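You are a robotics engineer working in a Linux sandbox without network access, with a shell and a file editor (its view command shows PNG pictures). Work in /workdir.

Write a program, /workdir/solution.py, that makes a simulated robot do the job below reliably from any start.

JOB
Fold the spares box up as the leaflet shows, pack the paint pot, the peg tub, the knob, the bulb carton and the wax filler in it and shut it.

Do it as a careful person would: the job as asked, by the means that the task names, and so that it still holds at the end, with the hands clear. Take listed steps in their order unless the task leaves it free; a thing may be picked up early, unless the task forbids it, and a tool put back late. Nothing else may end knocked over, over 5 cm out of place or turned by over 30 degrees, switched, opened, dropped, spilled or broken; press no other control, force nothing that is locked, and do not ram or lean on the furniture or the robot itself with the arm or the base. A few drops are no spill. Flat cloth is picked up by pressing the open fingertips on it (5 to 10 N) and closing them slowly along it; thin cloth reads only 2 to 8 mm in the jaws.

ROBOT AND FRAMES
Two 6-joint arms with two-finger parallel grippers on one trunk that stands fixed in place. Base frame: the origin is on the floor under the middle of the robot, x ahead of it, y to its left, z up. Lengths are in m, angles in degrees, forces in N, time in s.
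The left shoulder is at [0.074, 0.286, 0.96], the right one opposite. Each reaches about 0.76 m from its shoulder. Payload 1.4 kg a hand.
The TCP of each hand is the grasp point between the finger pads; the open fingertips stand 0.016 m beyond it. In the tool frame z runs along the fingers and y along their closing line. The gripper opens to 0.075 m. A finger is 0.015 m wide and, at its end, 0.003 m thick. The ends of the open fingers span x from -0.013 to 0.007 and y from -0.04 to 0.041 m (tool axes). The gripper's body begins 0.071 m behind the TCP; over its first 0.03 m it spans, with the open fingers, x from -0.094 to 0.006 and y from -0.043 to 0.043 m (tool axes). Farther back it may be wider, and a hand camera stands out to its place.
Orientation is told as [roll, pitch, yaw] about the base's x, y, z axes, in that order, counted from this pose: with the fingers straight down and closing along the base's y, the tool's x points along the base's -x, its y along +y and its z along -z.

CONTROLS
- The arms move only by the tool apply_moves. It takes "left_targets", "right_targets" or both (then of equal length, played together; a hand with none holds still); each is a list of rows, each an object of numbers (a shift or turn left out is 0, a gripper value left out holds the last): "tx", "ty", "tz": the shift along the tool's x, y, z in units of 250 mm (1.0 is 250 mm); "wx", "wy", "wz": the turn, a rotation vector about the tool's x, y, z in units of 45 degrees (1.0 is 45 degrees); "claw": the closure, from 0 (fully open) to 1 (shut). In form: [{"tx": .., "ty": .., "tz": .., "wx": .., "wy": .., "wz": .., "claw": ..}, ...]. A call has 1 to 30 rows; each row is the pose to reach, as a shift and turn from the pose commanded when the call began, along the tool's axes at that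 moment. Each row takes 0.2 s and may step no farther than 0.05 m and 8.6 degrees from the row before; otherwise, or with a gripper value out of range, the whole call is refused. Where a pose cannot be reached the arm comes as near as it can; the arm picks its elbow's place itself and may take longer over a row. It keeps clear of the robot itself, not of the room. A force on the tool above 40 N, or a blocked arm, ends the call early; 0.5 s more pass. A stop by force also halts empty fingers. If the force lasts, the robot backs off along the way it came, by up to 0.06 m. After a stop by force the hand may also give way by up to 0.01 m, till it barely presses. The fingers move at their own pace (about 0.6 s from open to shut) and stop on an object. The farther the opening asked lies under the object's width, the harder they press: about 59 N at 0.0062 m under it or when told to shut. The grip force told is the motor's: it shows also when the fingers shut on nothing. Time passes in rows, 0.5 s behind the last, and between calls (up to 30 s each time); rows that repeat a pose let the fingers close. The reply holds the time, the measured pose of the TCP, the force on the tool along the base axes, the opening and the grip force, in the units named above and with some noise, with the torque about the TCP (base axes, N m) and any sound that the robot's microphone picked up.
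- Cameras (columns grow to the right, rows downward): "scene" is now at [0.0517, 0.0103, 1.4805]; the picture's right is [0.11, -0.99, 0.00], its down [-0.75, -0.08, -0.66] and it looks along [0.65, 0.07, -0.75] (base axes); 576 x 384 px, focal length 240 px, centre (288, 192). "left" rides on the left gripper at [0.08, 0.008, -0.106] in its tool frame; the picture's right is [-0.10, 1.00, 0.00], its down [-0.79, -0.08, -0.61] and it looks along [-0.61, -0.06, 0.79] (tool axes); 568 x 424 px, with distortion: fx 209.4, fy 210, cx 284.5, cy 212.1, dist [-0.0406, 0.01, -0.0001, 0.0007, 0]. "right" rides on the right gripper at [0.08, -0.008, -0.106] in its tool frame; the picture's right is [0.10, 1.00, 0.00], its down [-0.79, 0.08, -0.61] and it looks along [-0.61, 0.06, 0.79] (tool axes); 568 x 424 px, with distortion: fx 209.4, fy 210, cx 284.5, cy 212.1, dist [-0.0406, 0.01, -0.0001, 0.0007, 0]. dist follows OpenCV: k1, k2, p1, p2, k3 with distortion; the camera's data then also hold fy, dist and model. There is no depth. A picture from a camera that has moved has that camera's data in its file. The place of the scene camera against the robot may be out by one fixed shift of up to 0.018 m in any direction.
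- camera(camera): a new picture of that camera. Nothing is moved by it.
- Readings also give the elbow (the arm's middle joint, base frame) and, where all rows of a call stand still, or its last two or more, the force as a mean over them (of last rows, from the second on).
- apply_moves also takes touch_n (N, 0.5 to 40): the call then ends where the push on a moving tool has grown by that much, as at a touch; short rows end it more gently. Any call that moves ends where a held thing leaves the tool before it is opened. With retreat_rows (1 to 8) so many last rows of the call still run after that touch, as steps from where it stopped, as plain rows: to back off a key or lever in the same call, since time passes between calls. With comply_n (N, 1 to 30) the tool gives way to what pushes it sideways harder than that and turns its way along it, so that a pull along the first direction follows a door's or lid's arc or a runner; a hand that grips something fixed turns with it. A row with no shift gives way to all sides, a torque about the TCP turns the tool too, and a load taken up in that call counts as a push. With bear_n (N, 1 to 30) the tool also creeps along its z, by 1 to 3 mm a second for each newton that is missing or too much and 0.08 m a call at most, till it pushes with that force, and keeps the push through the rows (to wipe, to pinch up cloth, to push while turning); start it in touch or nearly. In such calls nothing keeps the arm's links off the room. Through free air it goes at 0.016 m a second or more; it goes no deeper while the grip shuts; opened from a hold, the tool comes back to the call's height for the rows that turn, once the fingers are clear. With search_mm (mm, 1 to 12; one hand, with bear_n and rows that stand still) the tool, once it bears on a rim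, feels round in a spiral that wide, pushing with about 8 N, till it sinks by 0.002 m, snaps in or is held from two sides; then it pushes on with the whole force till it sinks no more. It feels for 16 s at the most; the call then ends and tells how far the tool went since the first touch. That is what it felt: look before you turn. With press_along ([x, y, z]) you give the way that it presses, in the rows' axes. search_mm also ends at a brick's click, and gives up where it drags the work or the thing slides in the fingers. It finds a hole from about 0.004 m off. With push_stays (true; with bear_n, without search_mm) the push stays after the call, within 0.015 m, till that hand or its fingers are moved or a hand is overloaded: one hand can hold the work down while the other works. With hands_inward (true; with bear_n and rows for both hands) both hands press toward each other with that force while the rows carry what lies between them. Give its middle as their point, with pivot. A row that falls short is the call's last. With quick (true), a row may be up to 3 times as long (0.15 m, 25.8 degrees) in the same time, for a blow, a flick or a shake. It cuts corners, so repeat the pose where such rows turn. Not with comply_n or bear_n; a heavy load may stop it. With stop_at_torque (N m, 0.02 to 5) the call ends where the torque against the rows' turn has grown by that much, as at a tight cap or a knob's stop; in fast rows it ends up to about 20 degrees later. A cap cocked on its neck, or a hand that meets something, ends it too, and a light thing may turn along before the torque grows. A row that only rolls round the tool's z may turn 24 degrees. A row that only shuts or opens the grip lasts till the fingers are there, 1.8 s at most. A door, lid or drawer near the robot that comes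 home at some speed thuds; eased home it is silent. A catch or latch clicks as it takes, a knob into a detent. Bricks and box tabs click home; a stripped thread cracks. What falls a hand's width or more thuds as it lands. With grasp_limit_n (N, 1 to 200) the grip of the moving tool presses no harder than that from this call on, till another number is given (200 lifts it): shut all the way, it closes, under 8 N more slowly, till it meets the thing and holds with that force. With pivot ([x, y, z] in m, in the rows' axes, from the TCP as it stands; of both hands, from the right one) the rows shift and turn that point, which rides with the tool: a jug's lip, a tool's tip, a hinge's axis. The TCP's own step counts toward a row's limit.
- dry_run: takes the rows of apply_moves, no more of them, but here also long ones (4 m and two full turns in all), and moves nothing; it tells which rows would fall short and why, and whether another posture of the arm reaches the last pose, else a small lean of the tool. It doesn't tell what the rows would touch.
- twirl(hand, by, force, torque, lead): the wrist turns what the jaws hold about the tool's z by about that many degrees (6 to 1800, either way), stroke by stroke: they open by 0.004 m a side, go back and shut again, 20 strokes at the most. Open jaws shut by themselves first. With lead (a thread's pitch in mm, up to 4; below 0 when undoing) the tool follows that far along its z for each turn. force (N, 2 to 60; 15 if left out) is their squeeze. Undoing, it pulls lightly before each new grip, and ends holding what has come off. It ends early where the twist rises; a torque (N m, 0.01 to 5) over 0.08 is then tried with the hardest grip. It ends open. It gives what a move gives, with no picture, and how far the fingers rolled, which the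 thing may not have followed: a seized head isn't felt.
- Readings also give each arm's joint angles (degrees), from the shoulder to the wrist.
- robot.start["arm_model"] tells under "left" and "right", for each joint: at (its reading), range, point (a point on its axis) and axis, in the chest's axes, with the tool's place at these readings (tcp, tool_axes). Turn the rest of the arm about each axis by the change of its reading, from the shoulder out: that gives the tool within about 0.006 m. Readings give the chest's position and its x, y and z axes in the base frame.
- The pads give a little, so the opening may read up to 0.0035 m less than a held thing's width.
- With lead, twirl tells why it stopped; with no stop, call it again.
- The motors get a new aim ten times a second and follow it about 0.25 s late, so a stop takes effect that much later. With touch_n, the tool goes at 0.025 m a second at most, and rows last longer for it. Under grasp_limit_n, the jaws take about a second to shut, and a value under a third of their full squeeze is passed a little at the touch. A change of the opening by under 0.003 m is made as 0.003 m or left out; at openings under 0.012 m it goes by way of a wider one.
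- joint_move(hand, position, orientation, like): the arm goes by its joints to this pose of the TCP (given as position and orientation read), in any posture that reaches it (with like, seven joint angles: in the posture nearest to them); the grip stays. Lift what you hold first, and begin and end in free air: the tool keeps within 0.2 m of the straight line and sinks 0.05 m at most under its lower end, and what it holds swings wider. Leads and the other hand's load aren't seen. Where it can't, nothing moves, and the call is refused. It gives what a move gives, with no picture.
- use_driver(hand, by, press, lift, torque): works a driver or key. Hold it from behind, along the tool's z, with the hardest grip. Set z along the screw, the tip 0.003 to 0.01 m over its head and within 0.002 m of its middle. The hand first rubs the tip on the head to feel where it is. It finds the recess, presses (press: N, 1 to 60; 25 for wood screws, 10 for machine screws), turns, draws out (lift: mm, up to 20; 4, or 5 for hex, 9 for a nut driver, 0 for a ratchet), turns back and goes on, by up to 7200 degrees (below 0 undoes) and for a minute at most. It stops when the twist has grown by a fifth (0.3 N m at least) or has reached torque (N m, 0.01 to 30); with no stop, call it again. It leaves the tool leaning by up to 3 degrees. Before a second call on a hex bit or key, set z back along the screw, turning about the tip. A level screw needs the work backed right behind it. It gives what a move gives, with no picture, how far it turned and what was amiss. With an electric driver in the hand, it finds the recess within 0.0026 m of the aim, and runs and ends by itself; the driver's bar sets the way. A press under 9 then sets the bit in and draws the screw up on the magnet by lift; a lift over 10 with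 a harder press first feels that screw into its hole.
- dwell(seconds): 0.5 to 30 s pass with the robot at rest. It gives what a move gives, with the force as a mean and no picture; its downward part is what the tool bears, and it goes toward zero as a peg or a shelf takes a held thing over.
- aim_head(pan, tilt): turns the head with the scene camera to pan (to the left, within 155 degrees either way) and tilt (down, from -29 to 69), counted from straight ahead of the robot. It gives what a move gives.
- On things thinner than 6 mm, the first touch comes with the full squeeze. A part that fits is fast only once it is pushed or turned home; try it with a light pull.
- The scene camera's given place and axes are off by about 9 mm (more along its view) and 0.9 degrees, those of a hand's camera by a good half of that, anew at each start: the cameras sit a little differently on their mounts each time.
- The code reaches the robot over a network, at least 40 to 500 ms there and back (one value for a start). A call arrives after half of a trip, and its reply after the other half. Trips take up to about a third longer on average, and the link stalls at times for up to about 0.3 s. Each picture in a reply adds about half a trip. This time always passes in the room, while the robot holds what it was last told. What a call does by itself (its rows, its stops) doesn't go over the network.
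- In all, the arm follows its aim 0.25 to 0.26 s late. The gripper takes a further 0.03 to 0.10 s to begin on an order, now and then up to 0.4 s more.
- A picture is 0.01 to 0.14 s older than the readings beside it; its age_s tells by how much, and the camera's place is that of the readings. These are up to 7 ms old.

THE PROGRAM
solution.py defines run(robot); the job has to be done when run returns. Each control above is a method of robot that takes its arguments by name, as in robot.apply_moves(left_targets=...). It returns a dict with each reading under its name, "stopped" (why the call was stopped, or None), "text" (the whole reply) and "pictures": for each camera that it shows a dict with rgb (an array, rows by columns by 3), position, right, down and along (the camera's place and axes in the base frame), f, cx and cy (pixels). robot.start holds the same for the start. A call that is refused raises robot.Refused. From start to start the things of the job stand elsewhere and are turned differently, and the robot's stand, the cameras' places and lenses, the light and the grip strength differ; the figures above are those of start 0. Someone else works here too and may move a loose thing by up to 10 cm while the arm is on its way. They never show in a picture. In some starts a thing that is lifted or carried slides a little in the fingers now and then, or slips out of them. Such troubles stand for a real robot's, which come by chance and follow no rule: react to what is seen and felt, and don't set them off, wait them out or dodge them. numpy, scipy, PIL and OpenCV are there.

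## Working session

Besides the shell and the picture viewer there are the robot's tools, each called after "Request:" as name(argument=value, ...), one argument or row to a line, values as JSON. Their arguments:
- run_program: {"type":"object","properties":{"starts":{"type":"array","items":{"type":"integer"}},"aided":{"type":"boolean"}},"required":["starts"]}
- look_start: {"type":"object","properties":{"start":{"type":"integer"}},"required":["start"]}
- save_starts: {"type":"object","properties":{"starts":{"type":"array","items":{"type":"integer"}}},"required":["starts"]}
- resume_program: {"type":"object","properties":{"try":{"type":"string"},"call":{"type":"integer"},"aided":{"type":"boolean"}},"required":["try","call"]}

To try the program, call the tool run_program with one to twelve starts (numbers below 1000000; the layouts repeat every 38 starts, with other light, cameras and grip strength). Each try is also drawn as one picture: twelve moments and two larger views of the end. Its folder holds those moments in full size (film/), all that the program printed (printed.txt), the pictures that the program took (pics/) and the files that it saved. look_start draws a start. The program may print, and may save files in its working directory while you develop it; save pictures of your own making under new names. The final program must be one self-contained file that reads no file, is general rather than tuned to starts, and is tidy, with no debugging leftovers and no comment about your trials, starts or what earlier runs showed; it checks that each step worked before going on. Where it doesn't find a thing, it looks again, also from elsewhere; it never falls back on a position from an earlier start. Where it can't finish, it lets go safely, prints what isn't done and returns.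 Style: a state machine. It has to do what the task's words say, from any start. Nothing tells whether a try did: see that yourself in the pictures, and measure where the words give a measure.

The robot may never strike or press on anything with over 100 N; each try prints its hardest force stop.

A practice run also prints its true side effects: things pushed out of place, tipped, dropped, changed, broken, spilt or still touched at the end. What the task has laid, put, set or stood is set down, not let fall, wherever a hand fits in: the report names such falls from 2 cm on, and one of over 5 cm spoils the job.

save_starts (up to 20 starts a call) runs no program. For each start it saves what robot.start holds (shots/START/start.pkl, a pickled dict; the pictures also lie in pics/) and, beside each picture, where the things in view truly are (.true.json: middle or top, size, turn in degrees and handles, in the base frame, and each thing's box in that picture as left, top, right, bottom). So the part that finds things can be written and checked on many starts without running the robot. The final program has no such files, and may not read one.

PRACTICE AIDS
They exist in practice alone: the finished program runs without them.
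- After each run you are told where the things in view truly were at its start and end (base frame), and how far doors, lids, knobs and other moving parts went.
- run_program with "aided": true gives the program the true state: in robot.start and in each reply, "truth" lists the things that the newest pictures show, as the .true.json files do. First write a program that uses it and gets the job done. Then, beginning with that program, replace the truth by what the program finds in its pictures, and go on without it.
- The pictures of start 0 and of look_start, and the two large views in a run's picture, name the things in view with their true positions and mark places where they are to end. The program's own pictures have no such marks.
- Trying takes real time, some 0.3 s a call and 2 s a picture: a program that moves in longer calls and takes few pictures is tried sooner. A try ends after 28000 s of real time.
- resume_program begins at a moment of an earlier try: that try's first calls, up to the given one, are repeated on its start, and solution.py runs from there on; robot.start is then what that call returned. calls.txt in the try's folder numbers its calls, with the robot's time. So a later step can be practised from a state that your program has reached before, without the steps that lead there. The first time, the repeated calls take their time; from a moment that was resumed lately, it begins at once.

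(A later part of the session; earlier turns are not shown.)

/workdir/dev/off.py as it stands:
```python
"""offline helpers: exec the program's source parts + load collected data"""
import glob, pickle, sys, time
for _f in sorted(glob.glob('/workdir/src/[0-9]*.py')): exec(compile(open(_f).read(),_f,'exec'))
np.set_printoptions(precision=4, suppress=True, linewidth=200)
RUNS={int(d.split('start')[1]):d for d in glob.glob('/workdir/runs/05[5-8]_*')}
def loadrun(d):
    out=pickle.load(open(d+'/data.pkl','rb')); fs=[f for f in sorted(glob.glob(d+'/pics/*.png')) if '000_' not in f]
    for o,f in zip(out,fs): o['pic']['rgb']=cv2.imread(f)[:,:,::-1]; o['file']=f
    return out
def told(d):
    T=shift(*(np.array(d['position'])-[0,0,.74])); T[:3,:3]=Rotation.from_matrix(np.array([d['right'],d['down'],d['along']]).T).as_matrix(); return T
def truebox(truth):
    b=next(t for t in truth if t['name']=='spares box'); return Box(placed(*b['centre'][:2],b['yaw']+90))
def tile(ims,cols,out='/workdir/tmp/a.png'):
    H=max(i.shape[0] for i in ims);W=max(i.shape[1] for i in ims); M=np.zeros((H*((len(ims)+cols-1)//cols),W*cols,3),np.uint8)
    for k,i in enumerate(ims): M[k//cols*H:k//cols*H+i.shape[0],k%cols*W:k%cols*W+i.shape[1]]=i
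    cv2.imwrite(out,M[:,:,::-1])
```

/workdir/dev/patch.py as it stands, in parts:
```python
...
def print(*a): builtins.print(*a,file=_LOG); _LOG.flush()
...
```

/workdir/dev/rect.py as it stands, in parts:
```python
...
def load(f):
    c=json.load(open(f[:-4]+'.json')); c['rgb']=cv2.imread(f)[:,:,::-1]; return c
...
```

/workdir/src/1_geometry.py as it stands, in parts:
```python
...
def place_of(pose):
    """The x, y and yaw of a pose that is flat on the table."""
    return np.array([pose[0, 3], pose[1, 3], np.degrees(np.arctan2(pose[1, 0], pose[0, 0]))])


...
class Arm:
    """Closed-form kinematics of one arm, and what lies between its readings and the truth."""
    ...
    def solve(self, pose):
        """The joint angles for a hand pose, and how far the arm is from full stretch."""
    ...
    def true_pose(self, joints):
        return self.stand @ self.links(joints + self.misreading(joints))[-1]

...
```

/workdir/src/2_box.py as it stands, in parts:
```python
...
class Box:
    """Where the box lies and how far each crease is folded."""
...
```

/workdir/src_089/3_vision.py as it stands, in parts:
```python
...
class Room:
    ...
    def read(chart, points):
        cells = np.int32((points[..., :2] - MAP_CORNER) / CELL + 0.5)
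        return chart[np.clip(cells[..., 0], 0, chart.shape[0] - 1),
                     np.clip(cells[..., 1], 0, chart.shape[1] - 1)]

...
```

```bash
cd /workdir && for s in 61 68 50; do echo "-- $s"; sed -n '4,/^== \(left\|right\) side/p' runs/089_start$s/log.txt | sed 's/err.*//; s/ inspect /@/; s/  choose/>/' | tr '\n' ' ' | cut -c1-2100; echo; done
```

```text
-- 61
@#47 (0.335 -0.010 1.2)  > 1 room 28 (0.448 0.031 -4) 20 0 40 0 @#84 (0.398 0.042 -10.2)  > 1 room 28 (0.448 0.031 -4) 20 0 40 0 @#121 (0.428 0.038 -0.4)  > 1 room 28 (0.448 0.031 -4) 20 0 40 0 @#158 (0.431 0.038 -0.5)  > 1 room 28 (0.448 0.031 -4) 20 0 40 0 @#195 (0.434 0.042 -1.2)  > 1 room 28 (0.448 0.031 -4) 20 0 40 0 @#232 (0.440 0.045 -2.1)  > 1 room 28 (0.448 0.031 -4) 20 0 40 0 @#269 (0.442 0.038 -0.7)  > 1 room 28 (0.448 0.031 -4) 20 0 40 0 @#306 (0.443 0.039 -0.7)  > 1 room 28 (0.448 0.031 -4) 20 0 40 0 @#343 (0.444 0.042 -0.7)  > 1 room 28 (0.448 0.031 -4) 20 0 40 0 @#380 (0.444 0.039 -0.4)  > 1 room 28 (0.448 0.031 -4) 20 0 40 0 @#417 (0.445 0.041 -0.7)  > 1 room 28 (0.448 0.031 -4) 20 0 40 0 @#454 (0.446 0.043 -1.0)  > 1 room 28 (0.448 0.031 -4) 20 0 40 0 == left side #454 t=701 (0.444 0.042 -0.8) 20 0 30 0 

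-- 68
@#49 (0.340 0.221 8.1)  > 1 room -16 (0.433 0.012 8) 20 0 15 0 > -1 room 8 (0.348 0.227 26) 38 -0.04 15 0.035 @#87 (0.339 0.223 21.2)  > 1 room -17 (0.386 0.127 20) 20 0 15 0 > -1 room 8 (0.348 0.227 26) 38 -0.04 15 0.035 @#124 (0.340 0.226 22.5)  > 1 room -16 (0.396 0.122 22) 20 0 15 0 > -1 room 8 (0.348 0.227 26) 38 -0.04 15 0.035 @#161 (0.341 0.229 22.7)  > 1 room -16 (0.396 0.122 22) 20 0 15 0 > -1 room 8 (0.348 0.227 26) 38 -0.04 15 0.035 @#198 (0.345 0.229 25.0)  > 1 room -16 (0.401 0.127 24) 20 0 15 0 > -1 room 8 (0.348 0.227 26) 38 -0.04 15 0.035 @#235 (0.344 0.232 25.0)  > 1 room -16 (0.401 0.127 24) 20 0 15 0 > -1 room 8 (0.348 0.227 26) 38 -0.04 15 0.035 @#272 (0.343 0.232 25.2)  > 1 room -16 (0.401 0.127 24) 20 0 15 0 > -1 room 8 (0.348 0.227 26) 38 -0.04 15 0.035 @#309 (0.344 0.230 25.3)  > 1 room -16 (0.401 0.127 24) 20 0 15 0 > -1 room 8 (0.348 0.227 26) 38 -0.04 15 0.035 @#346 (0.344 0.230 25.2)  > 1 room -16 (0.401 0.127 24) 20 0 15 0 > -1 room 8 (0.348 0.227 26) 38 -0.04 15 0.035 @#383 (0.343 0.232 25.1)  > 1 room -16 (0.401 0.127 24) 20 0 15 0 > -1 room 8 (0.348 0.227 26) 38 -0.04 15 0.035 @#420 (0.344 0.230 25.2)  > 1 room -16 (0.401 0.127 24) 20 0 15 0 > -1 room 8 (0.348 0.227 26) 38 -0.04 15 0.035 @#457 (0.344 0.230 25.4)  > 1 room -16 (0.401 0.127 24) 20 0 15 0 > -1 room 8 (0.348 0.227 26) 38 -0.04 15 0.035 @#494 (0.345 0.225 25.5)  > 1 room -16 (0.406 0.127 26) 20 0 15 0 > -1 room 8 (0.348 0.227 26) 38 -0.04 15 0.035 == right side #494 t=1121 (0.344 0.226 25.6) 38 -0.04 15 0.035 

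-- 50
@#47 (0.416 0.293 -22.3)  > 1 room 17 (0.419 0.208 22) 20 0 40 -0.045 > -1 room 28 (0.335 0.238 40) 38 0 0 0.035 @#84 (0.329 0.233 29.5)  > 1 room 17 (0.419 0.213 24) 20 0 40 -0.045 > -1 room 28 (0.335 0.238 40) 38 0 0 0.035 @#121 (0.333 0.235 35.7)  == right side #121 t=240 (0.332 0.234 35.3) 38 0 0 0.035 
```

```bash
cd /workdir && cat > tmp/a8.py <<'E'
import sys,pickle,glob,zlib
exec(open('dev/off.py').read())
for run,lo,hi in [(a.split(':')[0],*map(int,a.split(':')[1].split('-'))) for a in sys.argv[1:]]:
    d=glob.glob('runs/'+run)[0]; M=pickle.load(open(d+'/moves.pkl','rb')); L=pickle.load(open(d+'/looks.pkl','rb'))
    f=max((int(f.split('_')[-1][:-4]),f) for f in glob.glob(d+'/state_*.pkl') if int(f.split('_')[-1][:-4])<=lo)[1]
    S=pickle.loads(zlib.decompress(open(f,'rb').read())); arms={s:Arm(s) for s in (1,-1)}
    for s in arms: arms[s].__dict__.update(S['arms'][s])
    B0=Box(*S['box']).pose; B1=[l for l in L if l['kind']=='inspect' and l['pics'][0]['call']>hi-8][0]['after'][0]
    print(run,'moved',(place_of(inv(B0)@B1)*[1e3,1e3,1]).round(1)); o={1:'L ',-1:'R '}
    for n,side,cmd,rd,F,T in M:
        if lo<=n<=hi:
            a=arms[side]; P=inv(B0)@a.true_pose(a.solve(rd)[0]); C=inv(B0)@a.true_pose(a.solve(cmd)[0])
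            if P[2,3]<.012: o[side]+='%d,%d,%d(%d,%d) '%(*np.round(P[:3,3]*1e3),*np.round((C-P)[:2,3]*1e3))
    print(o[1]); print(o[-1])
E
python3 tmp/a8.py 089_start61:233-262 089_start68:310-339 089_start53:48-77 089_start61:48-77
```

```text
089_start61 moved [ 1.7 -7.   1.3]
L -39,130,3(-1,2) -39,125,2(-1,-8) -40,107,5(2,-7) -41,107,5(3,-7) -39,107,4(2,-9) -38,106,4(2,-9) -36,107,4(1,-10) -36,107,4(2,-11) -36,106,4(3,-12) -36,106,4(3,-12) -36,106,4(5,-13) -36,106,4(5,-14) -34,106,4(4,-15) -34,106,3(5,-16) -34,106,3(6,-16) -34,106,3(6,-17) -32,106,3(6,-18) -31,106,3(5,-19) -30,105,3(5,-19) 
R -47,-132,3(-2,-1) -48,-130,1(0,13) -48,-123,2(8,32) -48,-123,2(8,31) -48,-123,2(8,30) -48,-124,2(9,30) -47,-124,2(9,29) -47,-124,2(9,28) -47,-124,2(10,27) -47,-124,2(10,26) -47,-124,2(10,26) -47,-124,3(10,25) -47,-124,2(11,24) -47,-124,3(11,23) -47,-124,3(11,23) -46,-124,3(11,22) -46,-125,3(11,23) -46,-125,2(12,21) -46,-125,3(12,20) 
089_start68 moved [-0.2  0.5 -0.1]
L -4,130,5(0,0) -5,126,4(2,-10) -5,120,5(3,-19) -5,120,5(4,-20) -5,120,5(4,-20) -5,120,5(4,-20) -5,120,5(4,-21) -5,120,5(4,-21) -5,120,5(4,-21) -5,120,5(4,-22) -5,120,5(4,-22) -5,119,5(4,-22) -5,119,5(4,-22) -5,119,5(4,-23) -6,119,4(4,-23) -6,119,5(4,-23) -6,119,5(4,-24) -6,119,4(4,-24) -6,119,4(4,-24) 
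R 5,-131,4(-3,-1) 4,-128,2(-2,12) 4,-113,4(0,23) 4,-113,4(0,23) 5,-112,5(0,22) 4,-113,4(1,22) 5,-113,4(1,22) 4,-113,4(1,22) 4,-113,4(1,22) 4,-113,4(1,21) 5,-113,4(1,21) 4,-113,4(1,21) 4,-113,3(2,21) 4,-113,4(2,20) 4,-113,4(2,20) 4,-113,4(2,20) 4,-113,4(2,19) 4,-113,4(2,19) 4,-113,3(2,19) 
089_start53 moved [ -42.2 -141.6  -23.3]
L 19,136,5(1,2) 18,130,4(4,-7) 25,114,8(5,-7) 18,114,7(0,-7) -5,116,6(11,-10) -19,117,5(12,-13) -32,117,5(12,-15) -45,117,5(12,-17) -56,115,5(10,-18) -68,104,6(9,-10) -80,94,7(7,-3) -74,90,6(10,-13) -68,88,4(13,-25) -57,74,4(12,-25) -46,58,4(11,-23) -31,30,6(5,-10) -20,12,7(3,-6) -13,-3,7(5,-6) -3,-13,6(4,-10) 
R -17,-132,6(-4,2) -16,-129,5(-6,16) -14,-118,7(-9,32) -33,-118,6(-16,33) -62,-113,6(-14,31) -87,-107,6(-14,27) -114,-102,6(-12,26) -141,-98,6(-10,24) -163,-91,9(-13,21) -184,-82,7(-16,17) -207,-69,8(-17,9) -207,-73,8(-11,3) -205,-75,9(-7,-4) -204,-83,9(-3,-5) -201,-93,9(0,-4) -191,-106,9(-4,0) -180,-122,8(-9,8) -174,-129,8(-9,6) -169,-134,9(-8,3) 
089_start61 moved [ 64.2  49.4 -11.3]
L -33,134,3(0,2) -33,128,2(1,-7) -31,116,5(5,-11) -28,118,5(10,-11) -25,120,5(14,-10) -21,122,5(17,-10) -18,124,5(21,-9) -12,126,5(23,-9) -9,128,5(27,-8) -2,131,6(27,-9) 5,133,5(28,-8) 9,136,5(31,-9) 17,138,5(30,-9) 23,139,5(33,-8) 31,142,5(32,-8) 38,144,4(33,-8) 44,146,4(34,-7) 54,149,5(31,-8) 61,151,4(31,-8) 
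R -41,-130,3(0,-1) -43,-123,2(2,7) -42,-117,3(7,18) -37,-115,5(9,19) -32,-113,3(10,19) -24,-109,4(9,18) -20,-107,3(11,19) -13,-104,4(10,19) -7,-102,4(11,19) -1,-99,3(11,19) 6,-96,3(11,18) 13,-93,3(11,19) 21,-90,3(9,18) 27,-87,4(9,18) 34,-84,4(9,18) 40,-82,3(9,18) 46,-79,3(10,18) 53,-76,4(9,18) 59,-73,3(9,17) 
```

```bash
cd /workdir && sed -n 1,32p src/1_geometry.py && sed -n '/^def search_box/,/^def find_box/p' src/3_vision.py && cat src/5b_packplan.py
```

```text
"""Fold the spares box as the leaflet shows, pack the five spares in it and shut it.

Lengths are in metres and angles in degrees; a pose is a 4 x 4 matrix. There are three frames:
  work frame  the robot's base frame, lowered so that z = 0 is the table top
  box frame   the middle of the box's floor, x towards the lid, y towards its left side
  hand frame  the tool's axes, midway between the fingertips
"""
import collections
import contextlib
import copy
import itertools
import re
from functools import partial

import cv2
import numpy as np
from numpy.linalg import inv, norm
from scipy.optimize import least_squares, minimize
from scipy.spatial.transform import Rotation

X, Y, Z = np.eye(3)
LEFT, RIGHT = 1, -1
DOWN = np.diag([-1.0, 1.0, -1.0, 1.0])  # a hand with its fingers straight down, closing along y
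TABLE_GUESS = 0.74  # a common bench height; calibration measures the rest


class Setback(Exception):
    """A step did not go as it should. The hands let go and the job is looked at afresh."""


# ---------------------------------------------------------------------------------------------
# Poses
def search_box(picture, box, ignore, yaws):
    """Where on the table the outline of the box, folded as it is, suits the scene picture best."""
    card = from_above(picture, picture.cardness) * ~ignore
    eye, middle, size = picture.pose[:3, 3], box.pose[:2, 3], 80
    found = []
    for yaw in yaws:
        shape = np.zeros((2 * size + 1, 2 * size + 1), np.uint8)
        for frame, corners in zip(box.changed(pose=placed(*middle, yaw)).frames(), BLANK.corners):
            corners = carry(frame, corners)
            on_table = eye[:2] + (corners - eye)[:, :2] * eye[2] / (eye[2] - corners[:, 2:])
            cv2.fillPoly(shape, [np.int32((on_table - middle)[:, ::-1] / CELL + size + 0.5)], 1)
        shape = shape.astype(np.float32)
        scores = cv2.filter2D(card, -1, 1.1 * shape - cv2.GaussianBlur(shape, (0, 0), 3))
        best = np.where(WORK_AREA, scores, -np.inf).argmax()
        found.append((scores.flat[best], *MAP_POINTS.reshape(-1, 3)[best, :2], yaw))
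    return box.changed(pose=placed(*max(found)[1:]))


def find_box(guess, pictures, doubtful=None):
# ---------------------------------------------------------------------------------------------
# Planning the packing
# ---------------------------------------------------------------------------------------------

HOLDS = list(itertools.product((10, 0, 20, -15, 30, 38, 45, 52), (0, 10, -10)))  # pitch and lean
HEADINGS = np.arange(-180, 180, 15.0)
OVER_WALL = 0.075  # how high a spare's underside is carried
INSIDE = np.array([[-0.048, -0.088], [0.066, 0.088]])  # what the lid's flap and wings leave free
Transfer = collections.namedtuple('Transfer', 'worth room side heading hold goal')


def reach_into_box(do, side, pitch, heading):
    """What packing asks of the box's place: a hand gets to each spare's slot."""
    for spare in SPARES.values():
        pose = shift(*spare.slot) @ turn(Z, heading * spare.round) @ spare.hold(pitch, 0)
        do.move(side, [raised(pose, OVER_WALL), pose])


def free_slots(name, taken):
    """Free poses for a spare in the box frame, the nearest to its own slot first, and their costs."""
    spare = SPARES[name]
    offsets = np.array(list(itertools.product(span(-0.1, 0.1, 0.005), span(-0.16, 0.16, 0.01), (0, 90))))
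    costs = abs(offsets) @ [0.1, 0.1, 5e-5 + spare.round]
    poses = raised(placed(*(offsets + [*spare.slot, 0]).T), CARD)
    hull = carry(poses, spare.hull)
    free = ((hull[..., :2] > INSIDE[0]) & (hull[..., :2] < INSIDE[1])).all((-1, -2)) & (costs < 1)
    for other, pose in taken.items():
        free[free] = SPARES[other].clearance(pose, hull[free], 0) > 0.006
    order = np.flatnonzero(free)[costs[free].argsort()]
    return poses[order], costs[order]


class PackPlan:
    """How one spare gets from where it stands into the box, or else to a handier spot."""

    def __init__(self, planner, box, packed, name):
        self.planner, self.box, self.packed = planner, box, packed
        self.name, self.spare = name, SPARES[name]
        self.start = planner.room.spares[name]
        self.room = copy.copy(planner.room)
        self.room.spares = ({other: pose for other, pose in planner.room.spares.items() if other != name}
                            | {other: box.pose @ pose for other, pose in packed.items()})
        self.holds = np.array([self.spare.hold(*hold) for hold in HOLDS])
        self.hold_costs = abs(np.array(HOLDS) - [10, 0]) @ [1e-4, 4e-4]

    def hand_room(self, side, poses, gap):
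        """The room of a hand that comes down to each pose; fingers need less than the rest."""
        room = self.planner.arms[side].reach(np.stack([poses, raised(poses, OVER_WALL)]))[1].min(0)
        alive, hand = room > 0, hand_balls(gap)
        middles, radii = carry(poses[alive], hand[:, :3]), hand[:, 3]
        fingers = np.arange(len(hand)) < 2 * len(FINGER_BALLS)
        middles[..., fingers, 2] = np.maximum(middles[..., fingers, 2], 0.018) + 0.004
        body = self.planner.arm_room(side, poses[alive], parked_pose(-side), HAND_BALLS)
        off_table = (middles[..., 2] - radii)[..., ~fingers].min(-1)
        radii = radii - 0.008 * fingers
        room[alive] = np.min([room[alive], body, off_table, self.box.clearance(middles, radii),
                              self.room.clearance(middles, radii)], 0)
        return np.minimum(room, AMPLE - 0.008)

    def slots(self):
        """Poses in the box that leave room for the spares to come, and their costs."""
        def leaves_room(pose):
            taken = self.packed | {self.name: pose}
            for name in sorted(SPARES.keys() - taken.keys(), key=lambda name: -SPARES[name].length):
                poses = free_slots(name, taken)[0]
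                if not len(poses):
                    return False
                taken[name] = poses[0]
            return True

        poses, costs = free_slots(self.name, self.packed)
        some = [k for k in range(len(poses)) if k < 3 or k % (1 + len(poses) // 14) == 0]
        some = [k for k in some if leaves_room(poses[k])] or some
        return self.box.pose @ poses[some], costs[some]

    def spots(self, side):
        """Free poses on the table from which this arm can pack, and their costs."""
        points = MAP_POINTS[54:130:6, ::6].reshape(-1, 3)
        free = np.minimum(Room.read(self.room.on_table, points) - 0.02, Room.read(self.room.to_board, points))
        for things in (self.room, self.box):
            free = np.minimum(free, things.clearance(points[:, None] + 0.03 * Z, np.zeros(1)) * 1.6)
        far = norm(points - self.planner.arms[side].foot * [1, 1, 0], axis=1)
        costs = 0.15 * np.maximum(abs(far - 0.37) - 0.05, 0) + 0.01 * norm(points - self.start[:3, 3], axis=1)
        costs[(free < 0.047) | (self.box.clearance(points[:, None], np.zeros(1)) < 0.06)] = 1
        order = costs.argsort()[:16:2]
        return shift(*points[order].T), costs[order]

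    def best(self, side, goals, costs, headings):
        """The best transfer by this arm to one of these poses, turned by one of these headings."""
        askew = abs(wrap(HEADINGS, 180)) * (not self.spare.round)
        picks = self.hand_room(side, self.start @ turn(Z, HEADINGS)[:, None] @ self.holds, self.spare.gap)
        pick_worth = picks - np.where(askew > 46, 1, 2e-4 * askew)[:, None]
        pick_worth += 0.01 * self.planner.arms[side].reach(self.start @ turn(Z, HEADINGS) @ self.holds[0])[1][:, None]
        holds = np.argsort(self.hold_costs - pick_worth.max(0))[:8]
        goals = (goals[:, None] @ turn(Z, headings)).reshape(-1, 4, 4)
        lays = self.hand_room(side, goals[:, None] @ self.holds[holds], self.spare.width + 0.012)
        lay_worth = lays - np.repeat(costs, len(headings))[:, None]
        lay_worth += 0.01 * self.planner.arms[side].reach(goals @ self.holds[0])[1][:, None]
        plans = []
        for column, hold in enumerate(holds):
            pick, lay = pick_worth[:, hold].argmax(), lay_worth[:, column].argmax()
            room = min(picks[pick, hold], lays[lay, column])
            worth = pick_worth[pick, hold] + lay_worth[lay, column] + room - self.hold_costs[hold]
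            plans.append(Transfer(worth, room, side, HEADINGS[pick], self.holds[hold], goals[lay]))
        return max(plans, key=lambda plan: plan.worth)

    def into_box(self, side):
        slots = self.slots()
        if not len(slots[0]):
            raise Setback('there is no room left in the box')
        return self.best(side, *slots, HEADINGS if self.spare.round else np.array([0.0, 180.0]))

    def nearer(self, side, packer):
        return self.best(side, *self.spots(packer), HEADINGS)


def next_transfer(planner, box, packed, packer):
    """The spare to move next and how: straight into the box if any can go there with ease."""
    names = sorted(planner.room.spares, key=lambda name: norm(
        planner.room.spares[name][:2, 3] - planner.arms[packer].foot[:2]))
    plans, options = {name: PackPlan(planner, box, packed, name) for name in names}, []
    for direct in (True, False):
        for name, side in itertools.product(names, (packer, -packer)):
            transfer = plans[name].into_box(side) if direct else plans[name].nearer(side, packer)
            if direct or norm((transfer.goal - plans[name].start)[:2, 3]) > 0.08:
                options.append((name, transfer))
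                if transfer.room > ENOUGH and transfer.worth > 2.5 * ENOUGH:
                    return options[-1]
    return max(options, key=lambda option: option[1].worth)
```

```bash
cd /workdir; wc -l src/*
```

```text
   273 src/1_geometry.py
   146 src/2_box.py
   352 src/3_vision.py
   113 src/3b_spares.py
   235 src/4_rig.py
   275 src/5_plan.py
   131 src/5b_packplan.py
   433 src/6_folds.py
   215 src/7_performer.py
   128 src/8_packer.py
   240 src/9_job.py
  2541 total
```

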